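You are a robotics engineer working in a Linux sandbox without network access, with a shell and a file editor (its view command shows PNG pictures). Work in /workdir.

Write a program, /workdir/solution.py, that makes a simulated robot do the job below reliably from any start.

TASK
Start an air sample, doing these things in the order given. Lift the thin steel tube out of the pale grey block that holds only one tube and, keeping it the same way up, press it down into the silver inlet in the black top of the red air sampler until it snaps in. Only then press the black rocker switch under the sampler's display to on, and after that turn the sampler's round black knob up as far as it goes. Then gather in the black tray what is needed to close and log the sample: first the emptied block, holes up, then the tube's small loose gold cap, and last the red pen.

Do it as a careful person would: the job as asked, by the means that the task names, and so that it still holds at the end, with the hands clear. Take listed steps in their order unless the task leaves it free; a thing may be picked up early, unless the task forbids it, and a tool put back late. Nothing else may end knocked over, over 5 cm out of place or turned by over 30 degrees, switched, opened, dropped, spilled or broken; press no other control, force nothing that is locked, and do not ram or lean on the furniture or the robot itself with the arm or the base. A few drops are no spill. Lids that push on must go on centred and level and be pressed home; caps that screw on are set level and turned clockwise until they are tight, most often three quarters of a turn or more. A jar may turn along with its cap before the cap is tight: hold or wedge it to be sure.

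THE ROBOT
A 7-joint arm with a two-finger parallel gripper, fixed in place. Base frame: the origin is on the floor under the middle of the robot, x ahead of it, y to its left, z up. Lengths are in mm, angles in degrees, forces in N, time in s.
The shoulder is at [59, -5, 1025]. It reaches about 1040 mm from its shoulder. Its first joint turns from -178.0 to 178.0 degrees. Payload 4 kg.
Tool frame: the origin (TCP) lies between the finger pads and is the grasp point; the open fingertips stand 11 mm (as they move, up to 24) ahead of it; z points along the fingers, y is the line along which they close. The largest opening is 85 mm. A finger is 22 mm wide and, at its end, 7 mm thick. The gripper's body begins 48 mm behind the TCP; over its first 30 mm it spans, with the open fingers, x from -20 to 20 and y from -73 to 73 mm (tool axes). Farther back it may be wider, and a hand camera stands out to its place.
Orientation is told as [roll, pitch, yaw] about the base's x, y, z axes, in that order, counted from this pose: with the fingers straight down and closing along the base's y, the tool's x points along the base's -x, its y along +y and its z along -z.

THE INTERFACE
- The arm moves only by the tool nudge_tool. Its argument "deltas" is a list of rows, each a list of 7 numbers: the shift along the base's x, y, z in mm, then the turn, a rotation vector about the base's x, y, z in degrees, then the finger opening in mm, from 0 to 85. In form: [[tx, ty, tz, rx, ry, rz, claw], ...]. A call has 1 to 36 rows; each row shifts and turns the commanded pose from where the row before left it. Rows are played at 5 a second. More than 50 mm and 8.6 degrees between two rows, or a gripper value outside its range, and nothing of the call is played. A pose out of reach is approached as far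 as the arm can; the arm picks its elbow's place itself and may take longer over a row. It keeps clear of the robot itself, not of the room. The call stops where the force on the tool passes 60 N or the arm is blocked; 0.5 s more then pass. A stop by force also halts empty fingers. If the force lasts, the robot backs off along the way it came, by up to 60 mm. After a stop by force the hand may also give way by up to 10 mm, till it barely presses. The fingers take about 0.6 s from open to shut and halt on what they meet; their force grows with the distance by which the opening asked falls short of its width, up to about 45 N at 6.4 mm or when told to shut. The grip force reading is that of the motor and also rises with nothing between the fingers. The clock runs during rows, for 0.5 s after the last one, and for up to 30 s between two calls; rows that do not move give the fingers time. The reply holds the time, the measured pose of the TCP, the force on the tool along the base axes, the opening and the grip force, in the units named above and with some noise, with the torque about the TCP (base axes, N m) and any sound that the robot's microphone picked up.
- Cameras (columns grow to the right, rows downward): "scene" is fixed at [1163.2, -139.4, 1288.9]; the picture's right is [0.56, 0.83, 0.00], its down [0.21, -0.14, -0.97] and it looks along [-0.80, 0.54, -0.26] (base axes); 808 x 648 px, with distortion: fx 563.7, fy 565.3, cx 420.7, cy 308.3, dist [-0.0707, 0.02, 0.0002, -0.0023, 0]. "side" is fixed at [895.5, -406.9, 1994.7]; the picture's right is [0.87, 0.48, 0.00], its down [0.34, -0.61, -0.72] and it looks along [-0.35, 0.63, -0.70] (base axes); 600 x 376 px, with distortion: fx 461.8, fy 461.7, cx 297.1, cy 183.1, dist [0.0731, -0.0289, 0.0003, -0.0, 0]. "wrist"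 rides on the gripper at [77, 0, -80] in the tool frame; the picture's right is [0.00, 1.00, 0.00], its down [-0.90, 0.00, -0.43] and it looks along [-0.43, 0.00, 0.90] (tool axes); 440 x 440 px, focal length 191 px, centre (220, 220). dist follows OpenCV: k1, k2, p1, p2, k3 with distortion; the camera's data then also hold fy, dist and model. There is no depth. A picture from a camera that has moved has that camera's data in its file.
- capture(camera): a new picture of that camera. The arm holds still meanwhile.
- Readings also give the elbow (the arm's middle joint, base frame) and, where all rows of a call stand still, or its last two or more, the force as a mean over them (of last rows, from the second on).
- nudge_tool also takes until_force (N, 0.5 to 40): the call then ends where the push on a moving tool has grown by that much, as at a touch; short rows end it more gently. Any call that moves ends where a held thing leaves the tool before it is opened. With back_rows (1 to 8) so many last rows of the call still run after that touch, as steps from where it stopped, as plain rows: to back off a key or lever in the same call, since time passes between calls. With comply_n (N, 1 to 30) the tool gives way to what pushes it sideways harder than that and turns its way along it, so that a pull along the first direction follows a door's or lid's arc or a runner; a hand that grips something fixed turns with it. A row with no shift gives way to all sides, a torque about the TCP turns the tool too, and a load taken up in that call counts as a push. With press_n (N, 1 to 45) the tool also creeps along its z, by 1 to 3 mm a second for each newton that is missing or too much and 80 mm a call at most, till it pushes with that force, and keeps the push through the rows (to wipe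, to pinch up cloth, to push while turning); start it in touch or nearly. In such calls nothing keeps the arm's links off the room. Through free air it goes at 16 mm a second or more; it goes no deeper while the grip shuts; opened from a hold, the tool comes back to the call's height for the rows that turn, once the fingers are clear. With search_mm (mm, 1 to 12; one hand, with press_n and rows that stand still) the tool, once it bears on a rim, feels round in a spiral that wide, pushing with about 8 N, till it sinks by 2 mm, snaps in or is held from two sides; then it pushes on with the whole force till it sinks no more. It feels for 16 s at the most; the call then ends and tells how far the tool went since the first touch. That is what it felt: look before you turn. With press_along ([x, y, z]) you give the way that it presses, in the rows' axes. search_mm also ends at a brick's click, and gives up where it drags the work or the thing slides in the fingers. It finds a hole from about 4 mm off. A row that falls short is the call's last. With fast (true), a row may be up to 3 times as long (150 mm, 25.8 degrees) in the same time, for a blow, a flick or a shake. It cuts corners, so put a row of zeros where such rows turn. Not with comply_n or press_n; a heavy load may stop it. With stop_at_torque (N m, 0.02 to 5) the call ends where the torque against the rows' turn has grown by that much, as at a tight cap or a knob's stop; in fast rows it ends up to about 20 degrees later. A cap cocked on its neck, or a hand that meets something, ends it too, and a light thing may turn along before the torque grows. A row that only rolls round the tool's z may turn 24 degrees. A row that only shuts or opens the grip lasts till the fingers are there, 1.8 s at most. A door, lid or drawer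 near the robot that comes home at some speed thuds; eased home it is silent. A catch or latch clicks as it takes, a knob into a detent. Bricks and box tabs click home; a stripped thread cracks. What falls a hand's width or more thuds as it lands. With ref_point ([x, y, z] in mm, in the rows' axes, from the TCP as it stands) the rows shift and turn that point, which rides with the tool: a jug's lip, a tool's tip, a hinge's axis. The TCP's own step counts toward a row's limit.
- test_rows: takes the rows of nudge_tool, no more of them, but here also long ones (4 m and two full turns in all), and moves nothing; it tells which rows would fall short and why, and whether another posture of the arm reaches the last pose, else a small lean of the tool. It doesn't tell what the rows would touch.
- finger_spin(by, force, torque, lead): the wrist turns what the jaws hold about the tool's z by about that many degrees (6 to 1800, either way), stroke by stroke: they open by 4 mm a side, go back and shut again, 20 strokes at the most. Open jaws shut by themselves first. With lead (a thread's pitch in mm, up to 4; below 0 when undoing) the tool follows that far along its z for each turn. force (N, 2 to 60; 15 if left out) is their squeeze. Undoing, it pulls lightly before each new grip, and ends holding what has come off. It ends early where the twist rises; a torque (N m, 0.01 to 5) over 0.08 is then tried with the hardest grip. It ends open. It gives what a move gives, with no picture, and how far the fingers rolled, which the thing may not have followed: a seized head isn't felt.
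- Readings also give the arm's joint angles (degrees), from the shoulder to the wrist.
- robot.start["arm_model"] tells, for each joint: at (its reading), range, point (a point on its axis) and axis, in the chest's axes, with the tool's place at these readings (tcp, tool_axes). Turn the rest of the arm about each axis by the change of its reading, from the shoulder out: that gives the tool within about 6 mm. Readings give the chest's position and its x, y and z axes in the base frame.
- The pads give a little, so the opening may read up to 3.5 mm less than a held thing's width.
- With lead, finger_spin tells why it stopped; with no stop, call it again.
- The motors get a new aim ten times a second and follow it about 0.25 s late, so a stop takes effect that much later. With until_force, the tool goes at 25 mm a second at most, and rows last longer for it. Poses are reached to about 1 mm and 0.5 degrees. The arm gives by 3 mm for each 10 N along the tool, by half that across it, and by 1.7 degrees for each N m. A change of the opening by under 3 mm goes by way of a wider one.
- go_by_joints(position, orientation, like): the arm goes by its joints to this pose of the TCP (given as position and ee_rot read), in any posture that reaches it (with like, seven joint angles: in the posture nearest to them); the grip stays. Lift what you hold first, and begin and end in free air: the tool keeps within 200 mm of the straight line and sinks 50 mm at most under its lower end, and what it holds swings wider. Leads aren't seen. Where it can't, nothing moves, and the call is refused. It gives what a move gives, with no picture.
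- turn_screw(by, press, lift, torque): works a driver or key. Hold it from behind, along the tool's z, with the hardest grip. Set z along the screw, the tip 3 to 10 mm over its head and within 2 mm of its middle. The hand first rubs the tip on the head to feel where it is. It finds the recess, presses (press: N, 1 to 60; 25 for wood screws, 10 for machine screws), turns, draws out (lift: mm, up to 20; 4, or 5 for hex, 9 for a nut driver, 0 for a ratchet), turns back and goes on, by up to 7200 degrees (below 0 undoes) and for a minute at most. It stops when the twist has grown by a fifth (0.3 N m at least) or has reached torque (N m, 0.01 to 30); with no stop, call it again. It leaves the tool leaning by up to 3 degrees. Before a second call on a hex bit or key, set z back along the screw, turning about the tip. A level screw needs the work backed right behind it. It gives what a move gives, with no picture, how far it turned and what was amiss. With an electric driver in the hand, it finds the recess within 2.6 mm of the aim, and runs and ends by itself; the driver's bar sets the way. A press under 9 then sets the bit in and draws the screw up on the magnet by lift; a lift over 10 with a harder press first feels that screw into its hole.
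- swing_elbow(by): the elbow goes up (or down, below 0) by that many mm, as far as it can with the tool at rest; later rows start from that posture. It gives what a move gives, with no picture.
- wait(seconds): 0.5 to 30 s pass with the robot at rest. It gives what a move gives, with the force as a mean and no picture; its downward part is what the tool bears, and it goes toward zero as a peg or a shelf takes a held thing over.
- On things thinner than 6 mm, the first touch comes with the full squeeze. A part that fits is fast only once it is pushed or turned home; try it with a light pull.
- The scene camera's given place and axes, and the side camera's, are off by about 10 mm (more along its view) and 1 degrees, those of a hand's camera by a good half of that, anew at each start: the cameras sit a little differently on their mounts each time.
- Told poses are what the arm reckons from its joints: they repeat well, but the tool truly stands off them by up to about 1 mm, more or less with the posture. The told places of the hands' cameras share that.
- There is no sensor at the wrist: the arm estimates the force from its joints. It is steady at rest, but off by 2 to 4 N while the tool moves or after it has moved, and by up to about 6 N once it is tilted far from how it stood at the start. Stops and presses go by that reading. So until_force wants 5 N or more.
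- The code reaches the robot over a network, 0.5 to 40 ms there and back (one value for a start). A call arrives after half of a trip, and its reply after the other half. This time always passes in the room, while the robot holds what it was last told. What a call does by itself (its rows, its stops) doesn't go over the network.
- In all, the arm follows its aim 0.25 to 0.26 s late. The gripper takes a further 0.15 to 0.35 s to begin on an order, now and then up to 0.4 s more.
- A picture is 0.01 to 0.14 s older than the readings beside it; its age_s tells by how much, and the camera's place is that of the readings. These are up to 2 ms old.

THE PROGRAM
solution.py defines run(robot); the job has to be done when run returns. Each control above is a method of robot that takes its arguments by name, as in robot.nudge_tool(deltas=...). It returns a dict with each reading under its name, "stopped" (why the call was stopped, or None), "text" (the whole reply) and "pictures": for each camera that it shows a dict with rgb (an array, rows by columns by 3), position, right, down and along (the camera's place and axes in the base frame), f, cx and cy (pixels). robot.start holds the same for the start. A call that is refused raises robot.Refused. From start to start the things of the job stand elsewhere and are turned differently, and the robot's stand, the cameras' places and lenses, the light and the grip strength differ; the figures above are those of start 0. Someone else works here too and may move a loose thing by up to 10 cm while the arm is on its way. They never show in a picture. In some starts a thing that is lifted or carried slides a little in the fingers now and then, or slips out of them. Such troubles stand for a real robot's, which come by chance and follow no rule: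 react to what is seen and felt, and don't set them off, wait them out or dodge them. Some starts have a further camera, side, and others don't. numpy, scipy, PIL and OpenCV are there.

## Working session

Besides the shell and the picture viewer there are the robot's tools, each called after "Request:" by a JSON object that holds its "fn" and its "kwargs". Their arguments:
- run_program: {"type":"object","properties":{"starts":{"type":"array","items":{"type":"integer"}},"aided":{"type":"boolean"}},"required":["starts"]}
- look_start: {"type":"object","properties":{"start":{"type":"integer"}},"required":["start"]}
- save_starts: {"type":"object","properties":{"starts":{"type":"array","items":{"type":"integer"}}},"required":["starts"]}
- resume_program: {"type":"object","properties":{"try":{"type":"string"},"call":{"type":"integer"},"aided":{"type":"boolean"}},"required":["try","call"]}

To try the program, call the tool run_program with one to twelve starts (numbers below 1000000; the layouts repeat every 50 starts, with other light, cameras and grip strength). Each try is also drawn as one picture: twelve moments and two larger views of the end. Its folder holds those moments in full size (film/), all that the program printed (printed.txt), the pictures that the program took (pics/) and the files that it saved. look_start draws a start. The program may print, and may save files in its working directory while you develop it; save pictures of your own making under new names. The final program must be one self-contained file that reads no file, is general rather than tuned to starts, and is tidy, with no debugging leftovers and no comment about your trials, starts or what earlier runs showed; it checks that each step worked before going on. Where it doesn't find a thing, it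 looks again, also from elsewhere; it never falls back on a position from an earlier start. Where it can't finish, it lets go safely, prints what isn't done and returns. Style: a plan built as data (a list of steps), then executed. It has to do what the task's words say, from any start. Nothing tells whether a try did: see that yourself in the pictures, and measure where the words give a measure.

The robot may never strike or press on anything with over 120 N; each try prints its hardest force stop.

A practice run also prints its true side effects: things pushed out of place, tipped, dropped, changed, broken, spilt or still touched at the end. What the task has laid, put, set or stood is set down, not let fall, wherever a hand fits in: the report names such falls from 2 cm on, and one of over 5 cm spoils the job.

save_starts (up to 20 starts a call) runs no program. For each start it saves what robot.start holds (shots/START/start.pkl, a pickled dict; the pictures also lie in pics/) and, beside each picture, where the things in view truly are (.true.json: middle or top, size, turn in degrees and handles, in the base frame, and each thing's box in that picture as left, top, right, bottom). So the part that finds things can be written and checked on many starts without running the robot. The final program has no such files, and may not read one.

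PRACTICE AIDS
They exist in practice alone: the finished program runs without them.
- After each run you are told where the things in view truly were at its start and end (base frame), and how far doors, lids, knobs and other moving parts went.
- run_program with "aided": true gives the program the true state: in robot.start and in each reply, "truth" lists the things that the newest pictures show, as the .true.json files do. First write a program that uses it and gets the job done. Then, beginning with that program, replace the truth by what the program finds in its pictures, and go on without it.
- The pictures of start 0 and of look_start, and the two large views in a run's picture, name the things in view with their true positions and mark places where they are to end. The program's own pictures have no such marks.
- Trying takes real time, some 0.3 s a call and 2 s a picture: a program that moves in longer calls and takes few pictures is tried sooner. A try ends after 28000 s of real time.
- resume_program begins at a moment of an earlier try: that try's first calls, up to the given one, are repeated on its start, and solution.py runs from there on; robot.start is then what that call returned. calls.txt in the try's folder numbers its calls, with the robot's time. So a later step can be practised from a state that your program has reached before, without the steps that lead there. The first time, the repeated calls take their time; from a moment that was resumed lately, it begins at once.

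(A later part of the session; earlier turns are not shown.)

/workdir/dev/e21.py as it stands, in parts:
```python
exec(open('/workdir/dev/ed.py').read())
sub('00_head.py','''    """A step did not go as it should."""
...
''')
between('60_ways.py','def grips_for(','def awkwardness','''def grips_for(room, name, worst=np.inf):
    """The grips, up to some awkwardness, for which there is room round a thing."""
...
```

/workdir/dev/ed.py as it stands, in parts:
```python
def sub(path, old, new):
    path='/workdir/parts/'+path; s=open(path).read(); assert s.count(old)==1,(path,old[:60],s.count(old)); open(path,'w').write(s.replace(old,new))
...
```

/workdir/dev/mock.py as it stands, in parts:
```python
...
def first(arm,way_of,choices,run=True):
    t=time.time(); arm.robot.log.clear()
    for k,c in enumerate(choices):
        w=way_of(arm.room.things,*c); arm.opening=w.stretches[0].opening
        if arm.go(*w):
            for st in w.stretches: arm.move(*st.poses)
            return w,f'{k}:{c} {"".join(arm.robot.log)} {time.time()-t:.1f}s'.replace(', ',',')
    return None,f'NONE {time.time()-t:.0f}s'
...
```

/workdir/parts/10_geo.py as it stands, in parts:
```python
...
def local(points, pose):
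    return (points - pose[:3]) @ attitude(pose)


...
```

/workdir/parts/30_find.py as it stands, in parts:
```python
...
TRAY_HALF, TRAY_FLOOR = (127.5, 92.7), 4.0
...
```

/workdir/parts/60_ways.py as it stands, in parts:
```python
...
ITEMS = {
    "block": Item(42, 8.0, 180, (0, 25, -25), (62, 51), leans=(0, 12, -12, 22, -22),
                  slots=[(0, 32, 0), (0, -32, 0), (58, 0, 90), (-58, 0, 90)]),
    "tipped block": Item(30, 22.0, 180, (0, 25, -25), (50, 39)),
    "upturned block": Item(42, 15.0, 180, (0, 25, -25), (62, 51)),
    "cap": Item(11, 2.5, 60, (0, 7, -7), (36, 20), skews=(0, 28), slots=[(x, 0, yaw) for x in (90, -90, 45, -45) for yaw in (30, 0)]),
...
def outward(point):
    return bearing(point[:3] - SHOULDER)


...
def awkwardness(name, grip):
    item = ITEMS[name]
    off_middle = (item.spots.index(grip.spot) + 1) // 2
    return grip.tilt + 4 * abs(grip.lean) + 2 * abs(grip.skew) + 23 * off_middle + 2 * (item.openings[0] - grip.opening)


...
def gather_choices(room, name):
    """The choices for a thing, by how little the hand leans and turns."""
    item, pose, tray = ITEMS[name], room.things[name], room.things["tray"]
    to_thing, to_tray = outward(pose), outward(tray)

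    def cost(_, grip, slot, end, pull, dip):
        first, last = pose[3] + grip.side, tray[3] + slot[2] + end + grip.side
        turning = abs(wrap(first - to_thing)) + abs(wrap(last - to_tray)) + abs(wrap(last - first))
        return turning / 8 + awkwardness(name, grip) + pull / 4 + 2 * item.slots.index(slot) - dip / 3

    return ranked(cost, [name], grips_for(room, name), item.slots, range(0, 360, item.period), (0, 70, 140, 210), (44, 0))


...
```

```bash
cd /workdir && cat > /tmp/e.py <<'E'
exec(open('/workdir/dev/ed.py').read())
sub('60_ways.py','''    """The choices for a thing, by how little the hand leans and turns."""
    item, pose, tray = ITEMS[name], room.things[name], room.things["tray"]
    to_thing, to_tray = outward(pose), outward(tray)
''','''    """The choices for a thing, by how little the hand leans and turns. The block is steadiest crossing the rim end first."""
    item, pose, tray = ITEMS[name], room.things[name], room.things["tray"]
    to_thing, to_tray = outward(pose), outward(tray)
    end_first = 90 * np.argmax(np.abs(local(pose[:3], tray)[:2]) - TRAY_HALF)
''')
sub('60_ways.py','''        return turning / 8 + awkwardness(name, grip) + pull / 4 + 2 * item.slots.index(slot) - dip / 3
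''','''        broadside = name == "block" and slot[2] != end_first
        return turning / 8 + awkwardness(name, grip) + pull / 4 + 2 * item.slots.index(slot) - dip / 3 + 25 * broadside
''')
E
python /tmp/e.py && ./build.sh && grep -n "TRAY_HALF =\|TRAY_HALF," parts/* | head -3; cat dev/devtail.py; cat dev/tr.sh dev/last.py
```

```text
1699 solution.py
parts/30_find.py:12:TRAY_HALF, TRAY_FLOOR = (127.5, 92.7), 4.0
parts/30_find.py:40:TRAY_EDGES = np.vstack([edges_of(rectangle(*TRAY_HALF, 50), 25, 0.2, -1, -1), edges_of(rectangle(126.5, 91.5, 0), 25, 0.2, -1, 1)])


# ---- development only
import pickle, time as _time, traceback
_run = run
class _Recorder:
    def __init__(s, robot):
        s.r = robot; s.start = robot.start; s.Refused = robot.Refused; s.calls = []; s.f = open('trace.txt', 'w'); s.pics = 0
    def __getattr__(s, name):
        def call(**k):
            try: rep = getattr(s.r, name)(**k)
            except s.Refused as e:
                s.calls.append((name, k, str(e))); s.f.write(f'{len(s.calls)} {name} REFUSED {e}\n'); raise
            s.calls.append((name, k, dict(rep)))
            if name == 'capture': s.f.write(f'{len(s.calls)} picture {s.pics}\n'); s.pics += 1
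            elif name == 'test_rows':
                if 'fall short' in rep['text']: s.f.write(f'{len(s.calls)} test_rows {rep["text"][:200]!r}\n')
            elif name != 'wait':
                h = [l for l in rep['text'].splitlines() if l.startswith('heard')]
                s.f.write(f'{len(s.calls)} {name[:5]} {len(k.get("deltas", []))} t={rep["t"]} p={rep["position"]} F={rep["ft_force"]} T={rep["torque"]} w={rep["width"]} q={np.round(rep["joint angles"]).astype(int).tolist()} {h or ""} {(rep["stopped"] or "")[:110]}\n')
            return rep
        return call
def run(robot):
    rec = _Recorder(robot)
    global print, perform, note
    def note(*a): rec.f.write('... ' + ' '.join(str(round(x, 2)) if isinstance(x, float) else str(x) for x in a) + '\n')
    _print, _perform, _approach = print, perform, Job.approach
    def print(*a): rec.f.write('>>> ' + ' '.join(map(str, a)) + '\n'); _print(*a)
    def perform(job, step):
        rec.f.write(f'== {step.title}\n'); ok = _perform(job, step)
        rec.f.write('   ' + ' '.join(f'{k}={np.round(v, 1).tolist()}' for k, v in job.things.items() if k != 'robot') + '\n'); return ok
    def approach(job, name, way_of, choices):
        c = _approach(job, name, way_of, choices); rec.f.write(f'-- {way_of.__name__} {c}\n'); return c
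    Job.approach = approach
    try: _run(rec)
    except Exception: print(traceback.format_exc()[-900:])
    finally:
        rec.f.close(); pickle.dump((dict(rec.start), rec.calls), open('calls.pkl', 'wb')); print, perform, Job.approach = _print, _perform, _approach
#!/bin/bash
# compact trace: tr.sh RUN [from-pattern] [lines]
sed -E 's/ T=\[[^]]*\]//; s/ q=\[[^]]*\]//; s/, /,/g; s/ +$//' /workdir/runs/$1/trace.txt | grep -v " go_by .*w=[0-9.]*$" | grep -A${3:-1000} -m1 -- "${2:-==}" | cut -c1-190
import sys,glob,pickle,os,numpy as np,cv2
sys.path.insert(0,'/workdir/dev')
from mont import mont
ims=[];lab=[]
for d in sorted(glob.glob(f'/workdir/runs/{sys.argv[1]}_start*'),key=lambda s:int(s.split('start')[-1])):
    f=sorted(glob.glob(d+'/pics/*wrist*.png'))[-1]
    im=cv2.imread(f); im=(255*(im/255)**0.7).astype(np.uint8)[20:340,60:380]
    ims.append(np.ascontiguousarray(im)); lab.append(d.split('_')[-1])
mont(ims,4 if len(ims)>10 else 5,'/workdir/dev/a.png',labels=lab)
```

Request:
{"fn": "run_program", "kwargs": {"starts": [150,151,152,153,154,155,156,157,158,159,160,161]}}

```text
start 150: the program ran to its end; ended at 274 s after 150 calls; force stops 0; side effects: none; picture: runs/038_start150/film.png
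truly, at the start (base frame, mm): air sampler middle [541.0, 667.0, 1025.0], turned -21.0 degrees; sampler switch middle [461.0, 600.0, 1026.0], turned to -11.0 degrees (shut -11.0, open 11.0); flow knob middle [544.0, 565.0, 1026.0], turned to -0.0 degrees (shut 0.0, open 180.0); tube block middle [307.0, 624.0, 867.0], turned -103.0 degrees; black tray top [587.0, 211.0, 854.0], turned -56.0 degrees; tube cap middle [297.0, 481.0, 858.0], turned -45.0 degrees; pen middle [364.0, 320.0, 857.0], turned 51.0 degrees; black tray middle [587.0, 211.0, 877.0], turned -56.0 degrees
truly, at the end (base frame, mm): air sampler middle [541.0, 667.0, 1025.0], turned -21.0 degrees; sampler switch middle [461.0, 600.0, 1027.0], turned to 11.0 degrees (shut -11.0, open 11.0); flow knob middle [544.0, 565.0, 1026.0], turned to 180.0 degrees (shut 0.0, open 180.0); tube block middle [562.0, 193.0, 871.0], turned -56.0 degrees; black tray top [587.0, 211.0, 854.0], turned -56.0 degrees; pen middle [620.0, 232.0, 861.0], turned 124.0 degrees
truly, parts that move: sampler switch turns from -11 (shut) to 11 (open) degrees: -11 at the start, -11 to 11 on the way, 11 at the end; flow knob turns from 0 (shut) to 180 (open) degrees: -0 at the start, -0 to 180 on the way, 180 at the end; record drawer slides from 0 (shut) to 360 (open) mm: 0 at the start, 0 to 0 on the way, 0 at the end; lab balance tare button slides from 0 (shut) to 2 (open) mm: -0 at the start, -0 to -0 on the way, -0 at the end; lab balance side door slides from 0 (shut) to 108 (open) mm: 0 at the start, 0 to 0 on the way, 0 at the end; sample drawer slides from 0 (shut) to 360 (open) mm: 0 at the start, 0 to 0 on the way, 0 at the end; safety drawer slides from 0 (shut) to 360 (open) mm: 0 at the start, 0 to 0 on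 the way, 0 at the end
The job is done.

start 151: the program ran to its end; ended at 635 s after 348 calls; force stops 0; side effects: none; picture: runs/038_start151/film.png
truly, at the start (base frame, mm): air sampler middle [523.0, 645.0, 1025.0], turned -161.0 degrees; sampler switch middle [541.0, 748.0, 1026.0], turned to -11.0 degrees (shut -11.0, open 11.0); flow knob middle [455.0, 721.0, 1026.0], turned to -0.0 degrees (shut 0.0, open 180.0); tube block middle [175.0, 687.0, 867.0], turned 21.0 degrees; black tray top [544.0, 247.0, 854.0], turned -45.0 degrees; tube cap middle [297.0, 481.0, 858.0], turned -45.0 degrees; pen middle [416.0, 482.0, 857.0], turned 121.0 degrees; black tray middle [544.0, 247.0, 877.0], turned -45.0 degrees
truly, at the end (base frame, mm): air sampler middle [536.0, 639.0, 1025.0], turned -160.0 degrees; sampler switch middle [552.0, 742.0, 1027.0], turned to 11.0 degrees (shut -11.0, open 11.0); flow knob middle [467.0, 714.0, 1026.0], turned to 180.0 degrees (shut 0.0, open 180.0); tube block middle [523.0, 224.0, 871.0], turned -44.0 degrees; black tray top [544.0, 247.0, 854.0], turned -45.0 degrees; tube cap middle [482.0, 313.0, 862.0], turned -125.0 degrees; pen middle [575.0, 277.0, 860.0], turned 135.0 degrees
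truly, parts that move: sampler switch turns from -11 (shut) to 11 (open) degrees: -11 at the start, -11 to 11 on the way, 11 at the end; flow knob turns from 0 (shut) to 180 (open) degrees: -0 at the start, -0 to 180 on the way, 180 at the end; safety drawer slides from 0 (shut) to 360 (open) mm: 0 at the start, 0 to 0 on the way, 0 at the end; record drawer slides from 0 (shut) to 360 (open) mm: 0 at the start, 0 to 0 on the way, 0 at the end; sample drawer slides from 0 (shut) to 360 (open) mm: 0 at the start, 0 to 0 on the way, 0 at the end; lab balance tare button slides from 0 (shut) to 2 (open) mm: -0 at the start, -0 to -0 on the way, -0 at the end
put the pen in the tray: the pen is not where it was
The job is done.

start 152: the program ran to its end; ended at 301 s after 162 calls; force stops 0; side effects: none; picture: runs/038_start152/film.png
truly, at the start (base frame, mm): air sampler middle [475.0, 678.0, 1025.0], turned 20.0 degrees; sampler switch middle [460.0, 575.0, 1026.0], turned to -11.0 degrees (shut -11.0, open 11.0); flow knob middle [545.0, 604.0, 1026.0], turned to -0.0 degrees (shut 0.0, open 180.0); tube block middle [55.0, 700.0, 867.0], turned -146.0 degrees; black tray top [558.0, 83.0, 854.0], turned 138.0 degrees; tube cap middle [226.0, 481.0, 858.0], turned -45.0 degrees; pen middle [344.0, 441.0, 857.0], turned -39.0 degrees; black tray middle [558.0, 83.0, 877.0], turned 138.0 degrees
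truly, at the end (base frame, mm): air sampler middle [475.0, 678.0, 1025.0], turned 20.0 degrees; sampler switch middle [460.0, 575.0, 1027.0], turned to 11.0 degrees (shut -11.0, open 11.0); flow knob middle [545.0, 604.0, 1026.0], turned to 180.0 degrees (shut 0.0, open 180.0); tube block middle [534.0, 60.0, 871.0], turned 138.0 degrees; black tray top [555.0, 86.0, 854.0], turned 138.0 degrees; tube cap middle [486.0, 145.0, 862.0], turned -32.0 degrees; pen middle [582.0, 109.0, 861.0], turned -42.0 degrees
truly, parts that move: sampler switch turns from -11 (shut) to 11 (open) degrees: -11 at the start, -11 to 11 on the way, 11 at the end; flow knob turns from 0 (shut) to 180 (open) degrees: -0 at the start, -0 to 180 on the way, 180 at the end; lab balance tare button slides from 0 (shut) to 2 (open) mm: -0 at the start, -0 to -0 on the way, -0 at the end; lab balance side door slides from 0 (shut) to 108 (open) mm: 0 at the start, 0 to 0 on the way, 0 at the end
The job is done.

start 153: the program ran to its end; ended at 689 s after 363 calls; force stops 0; side effects: none; picture: runs/038_start153/film.png
truly, at the start (base frame, mm): air sampler middle [407.0, 582.0, 1025.0], turned 155.0 degrees; sampler switch middle [491.0, 644.0, 1026.0], turned to -11.0 degrees (shut -11.0, open 11.0); flow knob middle [411.0, 684.0, 1026.0], turned to -0.0 degrees (shut 0.0, open 180.0); tube block middle [28.0, 695.0, 867.0], turned 118.0 degrees; black tray top [460.0, 226.0, 854.0], turned 140.0 degrees; tube cap middle [226.0, 481.0, 858.0], turned -45.0 degrees; pen middle [300.0, 450.0, 857.0], turned -42.0 degrees; black tray middle [460.0, 226.0, 877.0], turned 140.0 degrees
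truly, at the end (base frame, mm): air sampler middle [406.0, 586.0, 1025.0], turned 156.0 degrees; sampler switch middle [489.0, 648.0, 1027.0], turned to 11.0 degrees (shut -11.0, open 11.0); flow knob middle [408.0, 688.0, 1026.0], turned to 180.0 degrees (shut 0.0, open 180.0); tube block middle [438.0, 201.0, 871.0], turned 140.0 degrees; black tray top [460.0, 226.0, 854.0], turned 140.0 degrees; pen middle [485.0, 253.0, 861.0], turned -42.0 degrees
truly, parts that move: sampler switch turns from -11 (shut) to 11 (open) degrees: -11 at the start, -11 to 11 on the way, 11 at the end; flow knob turns from 0 (shut) to 180 (open) degrees: -0 at the start, -0 to 180 on the way, 180 at the end; right toolbox latch turns from 0 (shut) to 100 (open) degrees: -0 at the start, -0 to -0 on the way, -0 at the end; lab balance tare button slides from 0 (shut) to 2 (open) mm: -0 at the start, -0 to -0 on the way, -0 at the end
put the block in the tray: stopped in row 12: the held thing left the tool; the commanded pose is now the measured one
make sure that the tube is still seated: the tube does not stand in the inlet
The job is done.

start 154: the program ran to its end; ended at 578 s after 308 calls; force stops 0; side effects: none; picture: runs/038_start154/film.png
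truly, at the start (base frame, mm): air sampler middle [457.0, 482.0, 1025.0], turned 157.0 degrees; sampler switch middle [539.0, 545.0, 1026.0], turned to -11.0 degrees (shut -11.0, open 11.0); flow knob middle [458.0, 584.0, 1026.0], turned to -0.0 degrees (shut 0.0, open 180.0); tube block middle [218.0, 598.0, 867.0], turned -60.0 degrees; black tray top [569.0, 127.0, 854.0], turned -140.0 degrees; tube cap middle [262.0, 445.0, 858.0], turned -45.0 degrees; pen middle [284.0, 351.0, 857.0], turned 65.0 degrees; black tray middle [569.0, 127.0, 877.0], turned -140.0 degrees
truly, at the end (base frame, mm): air sampler middle [455.0, 489.0, 1025.0], turned 157.0 degrees; sampler switch middle [538.0, 553.0, 1027.0], turned to 11.0 degrees (shut -11.0, open 11.0); flow knob middle [456.0, 591.0, 1026.0], turned to 180.0 degrees (shut 0.0, open 180.0); tube block middle [522.0, 90.0, 871.0], turned -51.0 degrees; black tray top [569.0, 127.0, 854.0], turned -140.0 degrees; tube cap middle [638.0, 184.0, 862.0], turned -70.0 degrees; pen middle [581.0, 135.0, 861.0], turned 129.0 degrees
truly, parts that move: sampler switch turns from -11 (shut) to 11 (open) degrees: -11 at the start, -11 to 11 on the way, 11 at the end; flow knob turns from 0 (shut) to 180 (open) degrees: -0 at the start, -0 to 180 on the way, 180 at the end; lab balance side door slides from 0 (shut) to 108 (open) mm: 0 at the start, 0 to 0 on the way, 0 at the end
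put the pen in the tray: the pen is not where it was
The job is done.

start 155: the program ran to its end; ended at 614 s after 313 calls; force stops 0; side effects: none; picture: runs/038_start155/film.png
truly, at the start (base frame, mm): air sampler middle [423.0, 631.0, 1025.0], turned -169.0 degrees; sampler switch middle [454.0, 730.0, 1026.0], turned to -11.0 degrees (shut -11.0, open 11.0); flow knob middle [366.0, 716.0, 1026.0], turned to -0.0 degrees (shut 0.0, open 180.0); tube block middle [8.0, 583.0, 867.0], turned -146.0 degrees; black tray top [455.0, 124.0, 854.0], turned -55.0 degrees; tube cap middle [191.0, 445.0, 858.0], turned -45.0 degrees; pen middle [257.0, 288.0, 857.0], turned -69.0 degrees; black tray middle [455.0, 124.0, 877.0], turned -55.0 degrees; petri dish middle [552.0, 354.0, 859.0], turned -45.0 degrees; beaker of silica gel middle [863.0, 99.0, 899.0], turned -45.0 degrees
truly, at the end (base frame, mm): air sampler middle [423.0, 626.0, 1025.0], turned -166.0 degrees; sampler switch middle [450.0, 726.0, 1027.0], turned to 11.0 degrees (shut -11.0, open 11.0); flow knob middle [362.0, 708.0, 1026.0], turned to 180.0 degrees (shut 0.0, open 180.0); tube block middle [428.0, 104.0, 871.0], turned 125.0 degrees; black tray top [454.0, 125.0, 854.0], turned -55.0 degrees; tube cap middle [401.0, 196.0, 862.0], turned -46.0 degrees; pen middle [483.0, 146.0, 861.0], turned -54.0 degrees; black tray middle [454.0, 125.0, 877.0], turned -55.0 degrees
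truly, parts that move: sampler switch turns from -11 (shut) to 11 (open) degrees: -11 at the start, -11 to 11 on the way, 11 at the end; flow knob turns from 0 (shut) to 180 (open) degrees: -0 at the start, -0 to 180 on the way, 180 at the end; lab balance side door slides from 0 (shut) to 108 (open) mm: 0 at the start, 0 to 0 on the way, 0 at the end
press the tube into the inlet: stopped in row 13: the held thing left the tool; the commanded pose is now the measured one
The job is done.

start 156: the program ran to its end; ended at 313 s after 175 calls; force stops 0; side effects: none; picture: runs/038_start156/film.png
truly, at the start (base frame, mm): air sampler middle [473.0, 591.0, 1025.0], turned 49.0 degrees; sampler switch middle [510.0, 494.0, 1026.0], turned to -11.0 degrees (shut -11.0, open 11.0); flow knob middle [571.0, 560.0, 1026.0], turned to -0.0 degrees (shut 0.0, open 180.0); tube block middle [149.0, 646.0, 867.0], turned 99.0 degrees; black tray top [499.0, 156.0, 854.0], turned 45.0 degrees; tube cap middle [226.0, 481.0, 858.0], turned -45.0 degrees; pen middle [342.0, 443.0, 857.0], turned -38.0 degrees; black tray middle [499.0, 156.0, 877.0], turned 45.0 degrees
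truly, at the end (base frame, mm): air sampler middle [474.0, 591.0, 1025.0], turned 49.0 degrees; sampler switch middle [510.0, 493.0, 1027.0], turned to 11.0 degrees (shut -11.0, open 11.0); flow knob middle [571.0, 560.0, 1026.0], turned to 180.0 degrees (shut 0.0, open 180.0); tube block middle [537.0, 198.0, 871.0], turned 135.0 degrees; black tray top [499.0, 156.0, 854.0], turned 45.0 degrees; tube cap middle [433.0, 94.0, 862.0], turned -17.0 degrees; pen middle [482.0, 142.0, 860.0], turned -45.0 degrees
truly, parts that move: sampler switch turns from -11 (shut) to 11 (open) degrees: -11 at the start, -11 to 11 on the way, 11 at the end; flow knob turns from 0 (shut) to 180 (open) degrees: -0 at the start, -0 to 180 on the way, 180 at the end; lab balance side door slides from 0 (shut) to 108 (open) mm: 0 at the start, 0 to 0 on the way, 0 at the end; lab balance tare button slides from 0 (shut) to 2 (open) mm: -0 at the start, -0 to -0 on the way, -0 at the end
turn the knob up: the way is no longer open
The job is done.

start 157: the program ran to its end; ended at 292 s after 156 calls; force stops 0; side effects: none; picture: runs/038_start157/film.png
truly, at the start (base frame, mm): air sampler middle [512.0, 617.0, 1025.0], turned -81.0 degrees; sampler switch middle [414.0, 652.0, 1026.0], turned to -11.0 degrees (shut -11.0, open 11.0); flow knob middle [426.0, 563.0, 1026.0], turned to -0.0 degrees (shut 0.0, open 180.0); tube block middle [232.0, 602.0, 867.0], turned -58.0 degrees; black tray top [607.0, 79.0, 854.0], turned 146.0 degrees; tube cap middle [262.0, 445.0, 858.0], turned -45.0 degrees; pen middle [350.0, 412.0, 857.0], turned -177.0 degrees; black tray middle [607.0, 79.0, 877.0], turned 146.0 degrees
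truly, at the end (base frame, mm): air sampler middle [512.0, 617.0, 1025.0], turned -81.0 degrees; sampler switch middle [414.0, 652.0, 1027.0], turned to 11.0 degrees (shut -11.0, open 11.0); flow knob middle [426.0, 563.0, 1026.0], turned to 180.0 degrees (shut 0.0, open 180.0); tube block middle [589.0, 53.0, 871.0], turned -34.0 degrees; black tray top [607.0, 79.0, 854.0], turned 146.0 degrees; tube cap middle [531.0, 131.0, 862.0], turned -112.0 degrees; pen middle [629.0, 112.0, 861.0], turned 146.0 degrees
truly, parts that move: sampler switch turns from -11 (shut) to 11 (open) degrees: -11 at the start, -11 to 11 on the way, 11 at the end; flow knob turns from 0 (shut) to 180 (open) degrees: -0 at the start, -0 to 180 on the way, 180 at the end; record drawer slides from 0 (shut) to 360 (open) mm: 0 at the start, 0 to 0 on the way, 0 at the end; safety drawer slides from 0 (shut) to 360 (open) mm: 0 at the start, 0 to 0 on the way, 0 at the end; lab balance tare button slides from 0 (shut) to 2 (open) mm: -0 at the start, -0 to -0 on the way, -0 at the end; cloth drawer slides from 0 (shut) to 360 (open) mm: 0 at the start, 0 to 0 on the way, 0 at the end; lab balance side door slides from 0 (shut) to 108 (open) mm: 0 at the start, 0 to 0 on the way, 0 at the end
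The job is done.

start 158: the program ran to its end; ended at 338 s after 185 calls; force stops 0; side effects: none; picture: runs/038_start158/film.png
truly, at the start (base frame, mm): air sampler middle [383.0, 676.0, 1025.0], turned 27.0 degrees; sampler switch middle [380.0, 571.0, 1026.0], turned to -11.0 degrees (shut -11.0, open 11.0); flow knob middle [462.0, 610.0, 1026.0], turned to -0.0 degrees (shut 0.0, open 180.0); tube block middle [59.0, 800.0, 867.0], turned 97.0 degrees; black tray top [490.0, 269.0, 854.0], turned 158.0 degrees; tube cap middle [226.0, 552.0, 858.0], turned -45.0 degrees; pen middle [228.0, 482.0, 857.0], turned -45.0 degrees; black tray middle [490.0, 269.0, 877.0], turned 158.0 degrees
truly, at the end (base frame, mm): air sampler middle [384.0, 675.0, 1025.0], turned 27.0 degrees; sampler switch middle [380.0, 571.0, 1027.0], turned to 11.0 degrees (shut -11.0, open 11.0); flow knob middle [462.0, 610.0, 1026.0], turned to 180.0 degrees (shut 0.0, open 180.0); tube block middle [477.0, 239.0, 871.0], turned -22.0 degrees; black tray top [488.0, 270.0, 854.0], turned 158.0 degrees; tube cap middle [403.0, 304.0, 862.0], turned -89.0 degrees; pen middle [503.0, 302.0, 861.0], turned -22.0 degrees
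truly, parts that move: sampler switch turns from -11 (shut) to 11 (open) degrees: -11 at the start, -11 to 11 on the way, 11 at the end; flow knob turns from 0 (shut) to 180 (open) degrees: -0 at the start, -0 to 180 on the way, 180 at the end; safety drawer slides from 0 (shut) to 360 (open) mm: 0 at the start, 0 to 0 on the way, 0 at the end; lab balance tare button slides from 0 (shut) to 2 (open) mm: -0 at the start, -0 to -0 on the way, -0 at the end
put the cap in the tray: the way is no longer open
The job is done.

start 159: the program ran to its end; ended at 301 s after 162 calls; force stops 0; side effects: none; picture: runs/038_start159/film.png
truly, at the start (base frame, mm): air sampler middle [355.0, 573.0, 1025.0], turned -81.0 degrees; sampler switch middle [257.0, 609.0, 1026.0], turned to -11.0 degrees (shut -11.0, open 11.0); flow knob middle [268.0, 519.0, 1026.0], turned to -0.0 degrees (shut 0.0, open 180.0); tube block middle [99.0, 682.0, 867.0], turned -76.0 degrees; black tray top [455.0, 173.0, 854.0], turned -26.0 degrees; tube cap middle [191.0, 445.0, 858.0], turned -45.0 degrees; pen middle [200.0, 342.0, 857.0], turned -110.0 degrees; black tray middle [455.0, 173.0, 877.0], turned -26.0 degrees
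truly, at the end (base frame, mm): air sampler middle [355.0, 573.0, 1025.0], turned -81.0 degrees; sampler switch middle [257.0, 609.0, 1027.0], turned to 11.0 degrees (shut -11.0, open 11.0); flow knob middle [268.0, 519.0, 1026.0], turned to 180.0 degrees (shut 0.0, open 180.0); tube block middle [440.0, 143.0, 871.0], turned -26.0 degrees; black tray top [455.0, 173.0, 854.0], turned -26.0 degrees; tube cap middle [374.0, 211.0, 862.0], turned -41.0 degrees; pen middle [472.0, 208.0, 861.0], turned 154.0 degrees
truly, parts that move: sampler switch turns from -11 (shut) to 11 (open) degrees: -11 at the start, -11 to 11 on the way, 11 at the end; flow knob turns from 0 (shut) to 180 (open) degrees: -0 at the start, -0 to 180 on the way, 180 at the end; sample drawer slides from 0 (shut) to 360 (open) mm: 0 at the start, 0 to 0 on the way, 0 at the end; record drawer slides from 0 (shut) to 360 (open) mm: 0 at the start, 0 to 0 on the way, 0 at the end; safety drawer slides from 0 (shut) to 360 (open) mm: 0 at the start, 0 to 0 on the way, 0 at the end; lab balance tare button slides from 0 (shut) to 2 (open) mm: -0 at the start, -0 to -0 on the way, -0 at the end; lab balance side door slides from 0 (shut) to 108 (open) mm: 0 at the start, 0 to 0 on the way, 0 at the end
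The job is done.

start 160: the program ran to its end; ended at 661 s after 349 calls; force stops 0; side effects: none; picture: runs/038_start160/film.png
truly, at the start (base frame, mm): air sampler middle [336.0, 626.0, 1025.0], turned 110.0 degrees; sampler switch middle [438.0, 610.0, 1026.0], turned to -11.0 degrees (shut -11.0, open 11.0); flow knob middle [411.0, 696.0, 1026.0], turned to -0.0 degrees (shut 0.0, open 180.0); tube block middle [69.0, 769.0, 867.0], turned 15.0 degrees; black tray top [475.0, 202.0, 854.0], turned -144.0 degrees; tube cap middle [226.0, 481.0, 858.0], turned -45.0 degrees; pen middle [410.0, 376.0, 857.0], turned -162.0 degrees; black tray middle [475.0, 202.0, 877.0], turned -144.0 degrees
truly, at the end (base frame, mm): air sampler middle [334.0, 620.0, 1025.0], turned 110.0 degrees; sampler switch middle [437.0, 603.0, 1027.0], turned to 11.0 degrees (shut -11.0, open 11.0); flow knob middle [409.0, 689.0, 1026.0], turned to 179.9 degrees (shut 0.0, open 180.0); tube block middle [430.0, 168.0, 871.0], turned -55.0 degrees; black tray top [475.0, 202.0, 854.0], turned -144.0 degrees; tube cap middle [548.0, 256.0, 862.0], turned 12.0 degrees; pen middle [487.0, 211.0, 861.0], turned 126.0 degrees
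truly, parts that move: sampler switch turns from -11 (shut) to 11 (open) degrees: -11 at the start, -11 to 11 on the way, 11 at the end; flow knob turns from 0 (shut) to 180 (open) degrees: -0 at the start, -0 to 180 on the way, 179.9 at the end; lab balance tare button slides from 0 (shut) to 2 (open) mm: -0 at the start, -0 to -0 on the way, -0 at the end; lab balance side door slides from 0 (shut) to 108 (open) mm: 0 at the start, 0 to 0 on the way, 0 at the end
The job is done.

start 161: the program ran to its end; ended at 287 s after 155 calls; force stops 0; side effects: none; picture: runs/038_start161/film.png
truly, at the start (base frame, mm): air sampler middle [463.0, 768.0, 1025.0], turned -18.0 degrees; sampler switch middle [387.0, 697.0, 1026.0], turned to -11.0 degrees (shut -11.0, open 11.0); flow knob middle [472.0, 666.0, 1026.0], turned to -0.0 degrees (shut 0.0, open 180.0); tube block middle [169.0, 672.0, 867.0], turned -105.0 degrees; black tray top [477.0, 243.0, 854.0], turned -56.0 degrees; tube cap middle [262.0, 516.0, 858.0], turned -45.0 degrees; pen middle [339.0, 373.0, 857.0], turned -132.0 degrees; black tray middle [477.0, 243.0, 877.0], turned -56.0 degrees
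truly, at the end (base frame, mm): air sampler middle [463.0, 768.0, 1025.0], turned -18.0 degrees; sampler switch middle [387.0, 697.0, 1027.0], turned to 11.0 degrees (shut -11.0, open 11.0); flow knob middle [472.0, 666.0, 1026.0], turned to 180.0 degrees (shut 0.0, open 180.0); tube block middle [448.0, 225.0, 871.0], turned -56.0 degrees; black tray top [477.0, 243.0, 854.0], turned -56.0 degrees; pen middle [508.0, 265.0, 861.0], turned -57.0 degrees
truly, parts that move: sampler switch turns from -11 (shut) to 11 (open) degrees: -11 at the start, -11 to 11 on the way, 11 at the end; flow knob turns from 0 (shut) to 180 (open) degrees: -0 at the start, -0 to 180 on the way, 180 at the end; record drawer slides from 0 (shut) to 360 (open) mm: 0 at the start, 0 to 0 on the way, 0 at the end; sample drawer slides from 0 (shut) to 360 (open) mm: 0 at the start, 0 to 0 on the way, 0 at the end; safety drawer slides from 0 (shut) to 360 (open) mm: 0 at the start, 0 to 0 on the way, 0 at the end; lab balance tare button slides from 0 (shut) to 2 (open) mm: -0 at the start, -0 to -0 on the way, -0 at the end; lab balance side door slides from 0 (shut) to 108 (open) mm: 0 at the start, 0 to 0 on the way, 0 at the end
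The job is done.
```

```bash
cd /workdir && grep -n "heard\|>>>\|^==" runs/038_start153/trace.txt | sed -E 's/ T=\[[^]]*\]//; s/ q=\[[^]]*\]//' | cut -c1-220
```

```text
1:== find the things
29:== bring the sampler's controls within reach
70:== press the tube into the inlet
105:115 nudge 30 t=224.8 p=[400.2, 596.2, 1263.7] F=[2.0, 2.2, 0.3] w=6.1 ['heard: snap'] stopped in row 26: the force on the tool changed by as much as was asked; the commanded pose now lies on the r
110:== press the switch to on
127:136 nudge 2 t=259.8 p=[348.5, 697.7, 1040.7] F=[0.2, 1.0, -0.8] w=0.0 ['heard: click'] 
130:== turn the knob up
154:== turn the sampler back as it stood
195:205 go_by 0 t=403.4 p=[417.3, 665.0, 1470.4] F=[-0.1, -3.1, -2.9] w=36.4 ['heard: pop'] 
211:== put the block in the tray
226:>>> put the block in the tray: stopped in row 12: the held thing left the tool; the commanded pose is now the measured one
249:== put the cap in the tray
264:== put the pen in the tray
280:== make sure that the tube is still seated
282:>>> make sure that the tube is still seated: the tube does not stand in the inlet
329:353 nudge 2 t=675.9 p=[407.9, 591.3, 1258.8] F=[0.7, -3.7, -0.9] w=6.1 ['heard: snap'] 
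330:354 nudge 2 t=676.9 p=[407.3, 592.0, 1273.4] F=[0.1, -3.4, -2.5] w=6.1 ['heard: pop'] 
332:356 nudge 2 t=679.2 p=[408.4, 592.0, 1298.7] F=[-0.8, -4.6, 2.3] w=6.1 ['heard: snap'] 
338:== take the hand clear
341:>>> The job is done.
```

View /workdir/runs/038_start153/film.png

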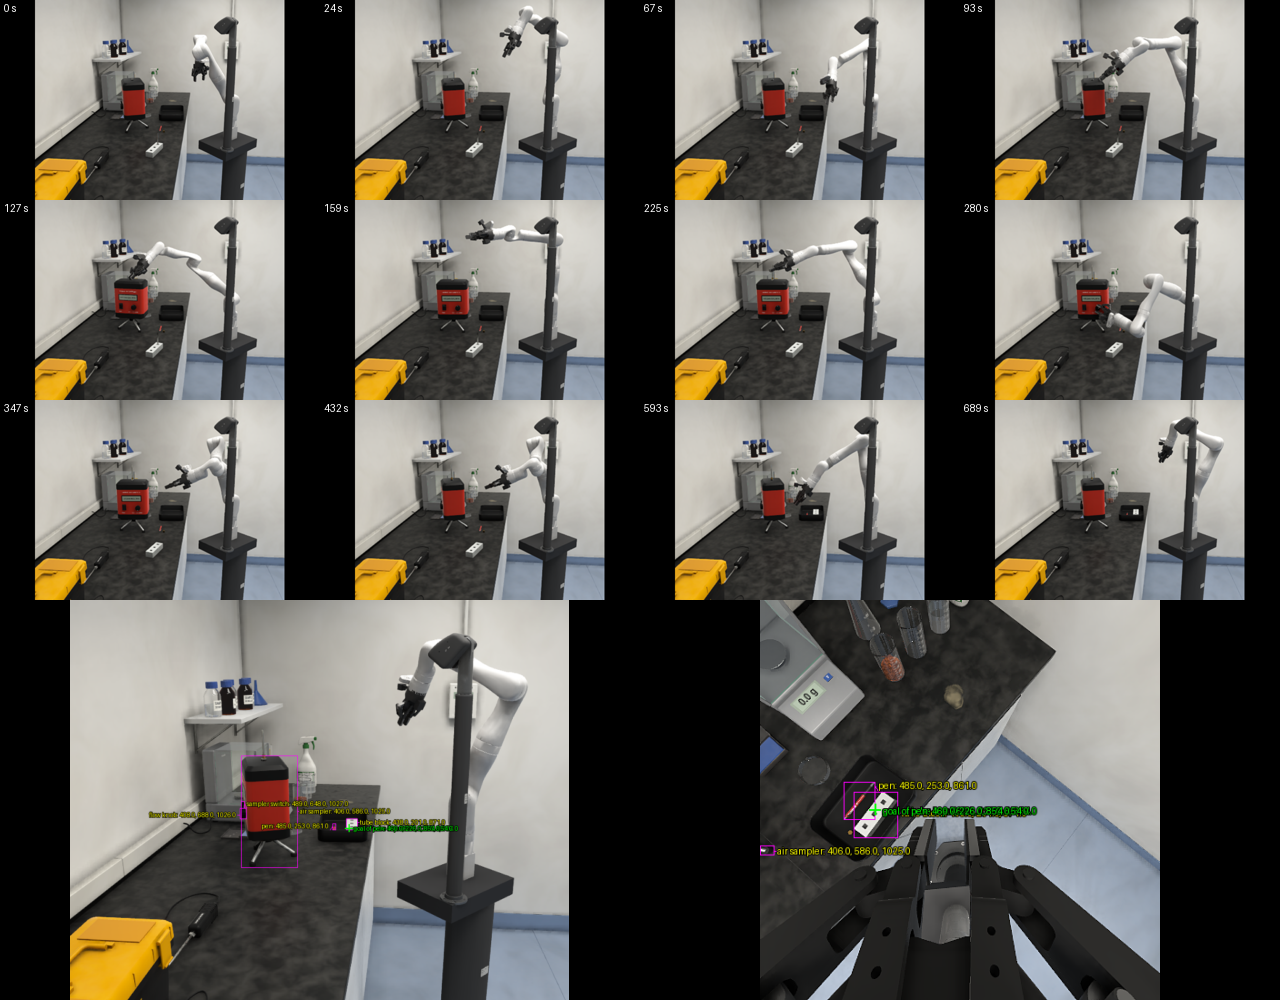

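```bash
cd /workdir && sed -n '176,200p;280,341p' runs/038_start153/trace.txt | sed -E 's/ T=\[[^]]*\]//; s/, /,/g' | cut -c1-250; ls runs/038_start153/film
```

```text
188 go_by 0 t=351.8 p=[374.4,652.3,1387.7] F=[1.3,-0.4,-2.4] w=48.2 q=[57,19,-28,77,-82,-35,64]  
189 go_by 0 t=354.0 p=[465.1,621.7,1504.3] F=[0.7,-1.6,-1.4] w=48.2 q=[49,18,-13,66,-74,-5,66]  
190 go_by 0 t=356.1 p=[524.0,543.4,1554.1] F=[0.2,-1.5,-3.0] w=48.2 q=[37,17,-4,56,-62,24,64]  
191 go_by 0 t=358.3 p=[567.5,420.6,1532.9] F=[0.0,-1.5,-0.5] w=48.2 q=[27,16,6,45,-51,53,63]  
192 go_by 0 t=360.2 p=[500.6,522.3,1402.2] F=[-0.5,-2.5,-2.4] w=48.2 q=[32,28,1,35,-47,74,61]  
193 go_by 0 t=362.1 p=[416.1,559.2,1280.0] F=[1.6,-1.0,-1.2] w=48.2 q=[38,40,-2,23,-43,95,58]  
194 nudge 2 t=363.6 p=[415.9,559.2,1279.3] F=[0.1,-1.6,-2.3] w=36.4 q=[38,40,-2,23,-43,95,59]  
-- nut_way (np.float64(-74.96649358769227),240,48,array([413.95410198,595.99700046,852.        ,155.02401435,
         0.        ,  0.        ]))
195 nudge 14 t=367.0 p=[402.7,594.0,1226.5] F=[0.1,-0.3,-1.6] w=36.4 q=[41,39,-3,37,-42,84,64]  
196 nudge 12 t=369.9 p=[403.0,594.1,1214.1] F=[0.6,-2.5,2.9] w=36.4 q=[40,38,-3,41,-42,81,67]  
197 nudge 1 t=370.6 p=[403.2,593.9,1214.7] F=[1.0,-3.3,-1.8] w=36.4 q=[40,38,-3,40,-42,82,66]  
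198 nudge 2 t=371.9 p=[403.3,593.8,1215.0] F=[2.3,-3.1,-2.1] w=15.5 q=[40,38,-3,40,-42,82,66]  
199 nudge 36 t=379.6 p=[415.6,579.9,1216.2] F=[-0.9,3.8,-2.6] w=15.5 q=[45,25,3,64,-42,59,57]  
200 nudge 36 t=387.3 p=[410.4,593.6,1216.4] F=[-3.6,-3.7,-2.0] w=15.5 q=[68,21,17,68,-18,46,16]  
201 nudge 36 t=395.0 p=[418.9,583.5,1218.6] F=[-5.0,-3.4,-3.4] w=15.5 q=[83,23,32,66,-4,48,-13]  
202 nudge 10 t=397.5 p=[407.7,596.8,1215.5] F=[-2.6,-2.1,-1.5] w=15.5 q=[92,27,40,63,4,51,-29]  
203 nudge 2 t=398.8 p=[410.3,597.3,1215.4] F=[-0.5,0.4,0.2] w=36.4 q=[92,27,40,63,4,51,-29]  
204 nudge 9 t=401.1 p=[380.2,575.8,1280.3] F=[1.1,-1.5,-1.8] w=36.4 q=[95,24,40,56,6,62,-29]  
205 go_by 0 t=403.4 p=[417.3,665.0,1470.4] F=[-0.1,-3.1,-2.9] w=36.4 q=[88,27,46,43,-16,39,-20] ['heard: pop'] 
206 go_by 0 t=406.5 p=[542.9,533.7,1440.9] F=[0.3,-0.4,-1.2] w=36.4 q=[62,19,29,52,-30,41,28]  
207 go_by 0 t=409.7 p=[588.8,403.2,1453.3] F=[1.8,-0.6,-0.7] w=36.4 q=[39,12,20,61,-50,46,78]  
208 go_by 0 t=412.8 p=[581.2,294.2,1495.5] F=[0.3,1.4,-2.5] w=36.4 q=[20,4,13,70,-67,49,126]  
209 go_by 0 t=414.3 p=[534.0,326.9,1300.2] F=[3.0,-1.4,0.0] w=36.4 q=[13,10,6,84,-67,64,118]  
210 go_by 0 t=415.8 p=[426.1,330.4,1178.6] F=[-0.8,-1.8,-2.4] w=36.4 q=[7,15,-1,98,-67,79,110]  
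== make sure that the tube is still seated
297 picture 36
>>> make sure that the tube is still seated: the tube does not stand in the inlet
299 nudge 15 t=565.6 p=[359.6,95.0,1044.1] F=[1.1,-0.6,-1.9] w=25.2 q=[51,-21,46,129,-16,43,58]  
301 picture 37
302 go_by 0 t=570.9 p=[308.1,134.1,1013.1] F=[1.1,-0.9,-1.7] w=25.2 q=[58,-16,22,128,11,49,-13]  
303 go_by 0 t=575.3 p=[307.5,193.7,1044.0] F=[2.0,-2.0,0.4] w=25.2 q=[68,-11,0,128,39,55,-86]  
305 picture 38
306 go_by 0 t=583.1 p=[291.2,273.4,1017.1] F=[1.1,-3.4,-1.1] w=25.2 q=[64,-1,4,116,15,51,-37]  
307 go_by 0 t=586.3 p=[316.3,376.7,1018.1] F=[0.5,-3.8,-0.7] w=25.2 q=[48,10,-3,104,-8,48,12]  
308 go_by 0 t=589.5 p=[400.0,469.4,1040.7] F=[0.2,-2.7,-4.1] w=25.2 q=[42,21,-1,93,-33,45,62]  
310 picture 39
311 go_by 0 t=592.9 p=[371.9,429.3,1018.8] F=[0.8,-1.4,-1.5] w=25.2 q=[48,11,-3,112,-15,21,29]  
312 go_by 0 t=595.1 p=[303.7,415.3,1031.9] F=[0.7,-2.7,-0.3] w=25.2 q=[54,2,-6,131,-9,-3,9]  
314 picture 40
315 go_by 0 t=601.0 p=[225.3,359.4,998.8] F=[2.4,-0.6,-1.8] w=25.2 q=[52,-2,-10,127,-12,25,12]  
316 go_by 0 t=602.9 p=[317.1,480.7,1230.6] F=[0.0,-2.7,-3.0] w=25.2 q=[49,-2,-4,101,-33,30,33]  
317 go_by 0 t=604.7 p=[356.6,490.3,1523.5] F=[0.5,-1.2,-2.7] w=25.2 q=[46,-2,2,75,-56,34,55]  
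318 go_by 0 t=606.5 p=[404.5,510.2,1260.9] F=[1.4,-2.1,-1.2] w=25.2 q=[40,13,2,76,-46,56,61]  
320 picture 41
321 go_by 0 t=613.7 p=[324.2,297.0,1478.1] F=[0.7,-3.4,-1.7] w=25.2 q=[34,-11,18,68,-51,82,70]  
322 go_by 0 t=616.1 p=[363.2,341.6,1366.2] F=[0.7,-2.4,-2.2] w=25.2 q=[41,-4,10,70,-27,76,38]  
323 go_by 0 t=618.4 p=[385.3,384.9,1291.5] F=[-0.1,-2.3,0.7] w=25.2 q=[48,2,0,72,-2,69,5]  
324 go_by 0 t=620.7 p=[385.1,450.2,1260.5] F=[0.6,-0.6,-1.4] w=25.2 q=[65,8,1,74,22,63,-28]  
325 go_by 0 t=623.0 p=[338.0,549.3,1261.3] F=[0.7,-2.1,-0.5] w=25.2 q=[80,13,0,76,45,56,-59]  
327 picture 42
328 go_by 0 t=630.4 p=[325.9,519.1,1263.9] F=[1.4,-2.2,-1.3] w=25.2 q=[69,10,-5,73,24,58,-26]  
329 go_by 0 t=632.8 p=[292.6,506.1,1295.1] F=[0.7,-1.9,-0.6] w=25.2 q=[59,6,-9,70,4,61,7]  
330 go_by 0 t=635.2 p=[247.3,500.9,1357.9] F=[1.3,0.1,-3.4] w=25.2 q=[51,2,-9,67,-18,64,41]  
331 go_by 0 t=637.3 p=[404.6,510.7,1260.8] F=[1.7,-0.7,-1.5] w=25.2 q=[39,13,0,76,-45,56,60]  
333 picture 43
334 go_by 0 t=639.8 p=[392.0,445.6,1484.7] F=[1.7,-0.7,-1.3] w=25.2 q=[36,-3,-1,73,-44,44,68]  
335 go_by 0 t=641.4 p=[326.9,289.6,1697.1] F=[-0.2,-0.9,-3.8] w=25.2 q=[50,-20,12,70,-42,32,76]  
336 go_by 0 t=643.6 p=[615.2,352.5,1500.7] F=[-0.2,-1.9,-0.7] w=25.2 q=[26,10,5,59,-40,39,96]  
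337 go_by 0 t=646.9 p=[524.4,461.0,1365.1] F=[1.5,-0.8,-0.7] w=25.2 q=[45,11,5,64,-13,45,45]  
338 go_by 0 t=650.2 p=[428.2,512.7,1279.1] F=[-1.1,-1.6,-0.2] w=25.2 q=[62,12,2,70,17,51,-8]  
339 go_by 0 t=653.5 p=[338.7,549.1,1260.9] F=[1.6,-1.2,-1.4] w=25.2 q=[82,13,2,76,44,55,-59]  
341 picture 44
342 go_by 0 t=656.3 p=[493.8,402.0,1273.4] F=[-1.1,-2.1,-0.6] w=25.2 q=[66,13,-1,81,61,62,-51]  
343 go_by 0 t=658.3 p=[456.2,478.8,1257.6] F=[0.5,-2.2,-0.4] w=25.2 q=[60,10,-1,80,34,44,-35]  
344 go_by 0 t=660.4 p=[439.8,535.1,1341.7] F=[-1.1,-2.0,-1.9] w=25.2 q=[53,8,-3,79,7,25,-20]  
345 go_by 0 t=662.7 p=[470.4,515.9,1478.3] F=[0.1,-1.5,-2.3] w=25.2 q=[53,5,3,79,-21,6,-3]  
346 go_by 0 t=664.2 p=[623.6,532.8,1432.4] F=[0.1,-2.2,0.0] w=25.2 q=[43,22,-2,71,-26,-9,7]  
347 go_by 0 t=665.6 p=[480.2,548.1,1370.3] F=[0.0,0.1,-1.9] w=25.2 q=[54,10,2,87,-22,0,12]  
348 go_by 0 t=667.4 p=[357.4,505.5,1288.4] F=[1.6,-1.4,-0.9] w=25.2 q=[61,-2,2,101,-2,11,2]  
349 nudge 2 t=668.7 p=[357.0,506.0,1288.3] F=[-0.3,-0.4,0.5] w=40.3 q=[61,-2,2,101,-1,11,1]  
-- tube_way (70,0,0,0.5,0)
351 picture 45
352 nudge 21 t=674.4 p=[407.3,592.1,1258.1] F=[0.7,-2.0,-1.3] w=40.3 q=[60,12,1,91,-4,7,4]  
353 nudge 2 t=675.9 p=[407.9,591.3,1258.8] F=[0.7,-3.7,-0.9] w=6.1 q=[60,12,1,91,-4,7,4] ['heard: snap'] 
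354 nudge 2 t=676.9 p=[407.3,592.0,1273.4] F=[0.1,-3.4,-2.5] w=6.1 q=[60,12,1,89,-3,10,3] ['heard: pop'] 
355 nudge 5 t=678.4 p=[408.7,593.4,1300.4] F=[-1.1,-2.1,-0.3] w=6.1 q=[60,12,2,84,-3,15,3]  
356 nudge 2 t=679.2 p=[408.4,592.0,1298.7] F=[-0.8,-4.6,2.3] w=6.1 q=[60,11,1,85,-3,14,3] ['heard: snap'] 
357 nudge 30 t=681.2 p=[408.1,591.7,1298.5] F=[-0.7,-4.5,-1.5] w=6.1 q=[60,11,1,85,-3,13,3]  stopped in row 7: the force on the tool changed by as much as was asked; the commanded pose now lies on the ro
358 nudge 2 t=682.5 p=[409.3,593.6,1298.8] F=[-0.3,-1.2,-0.8] w=20.2 q=[60,12,1,84,-3,14,3]  
359 nudge 8 t=684.6 p=[354.4,500.2,1289.8] F=[1.0,-0.7,-0.6] w=20.2 q=[59,-3,0,102,-3,12,2]  
361 picture 46
   tray=[459.4,224.7,852.0,139.6,0.0,0.0] cap=[391.5,280.6,856.0,303.0,0.0,0.0] pen=[468.5,267.9,856.0,317.1,0.0,0.0] sampler=[412.3,598.7,852.4,155.5,-0.0,-0.0] block=[438.6,200.7,856.0,139.5,0.0,0.0]
== take the hand clear
363 nudge 16 t=689.3 p=[389.3,-27.2,1280.0] F=[0.0,-1.1,-0.3] w=20.2 q=[30,-19,18,86,15,82,-15]  
   tray=[459.4,224.7,852.0,139.6,0.0,0.0] cap=[391.5,280.6,856.0,303.0,0.0,0.0] pen=[468.5,267.9,856.0,317.1,0.0,0.0] sampler=[412.3,598.7,852.4,155.5,-0.0,-0.0] block=[438.6,200.7,856.0,139.5,0.0,0.0]
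>>> The job is done.
00_0s.png
01_24s.png
02_67s.png
03_93s.png
04_127s.png
05_159s.png
06_225s.png
07_280s.png
08_347s.png
09_432s.png
10_593s.png
11_689s.png
```

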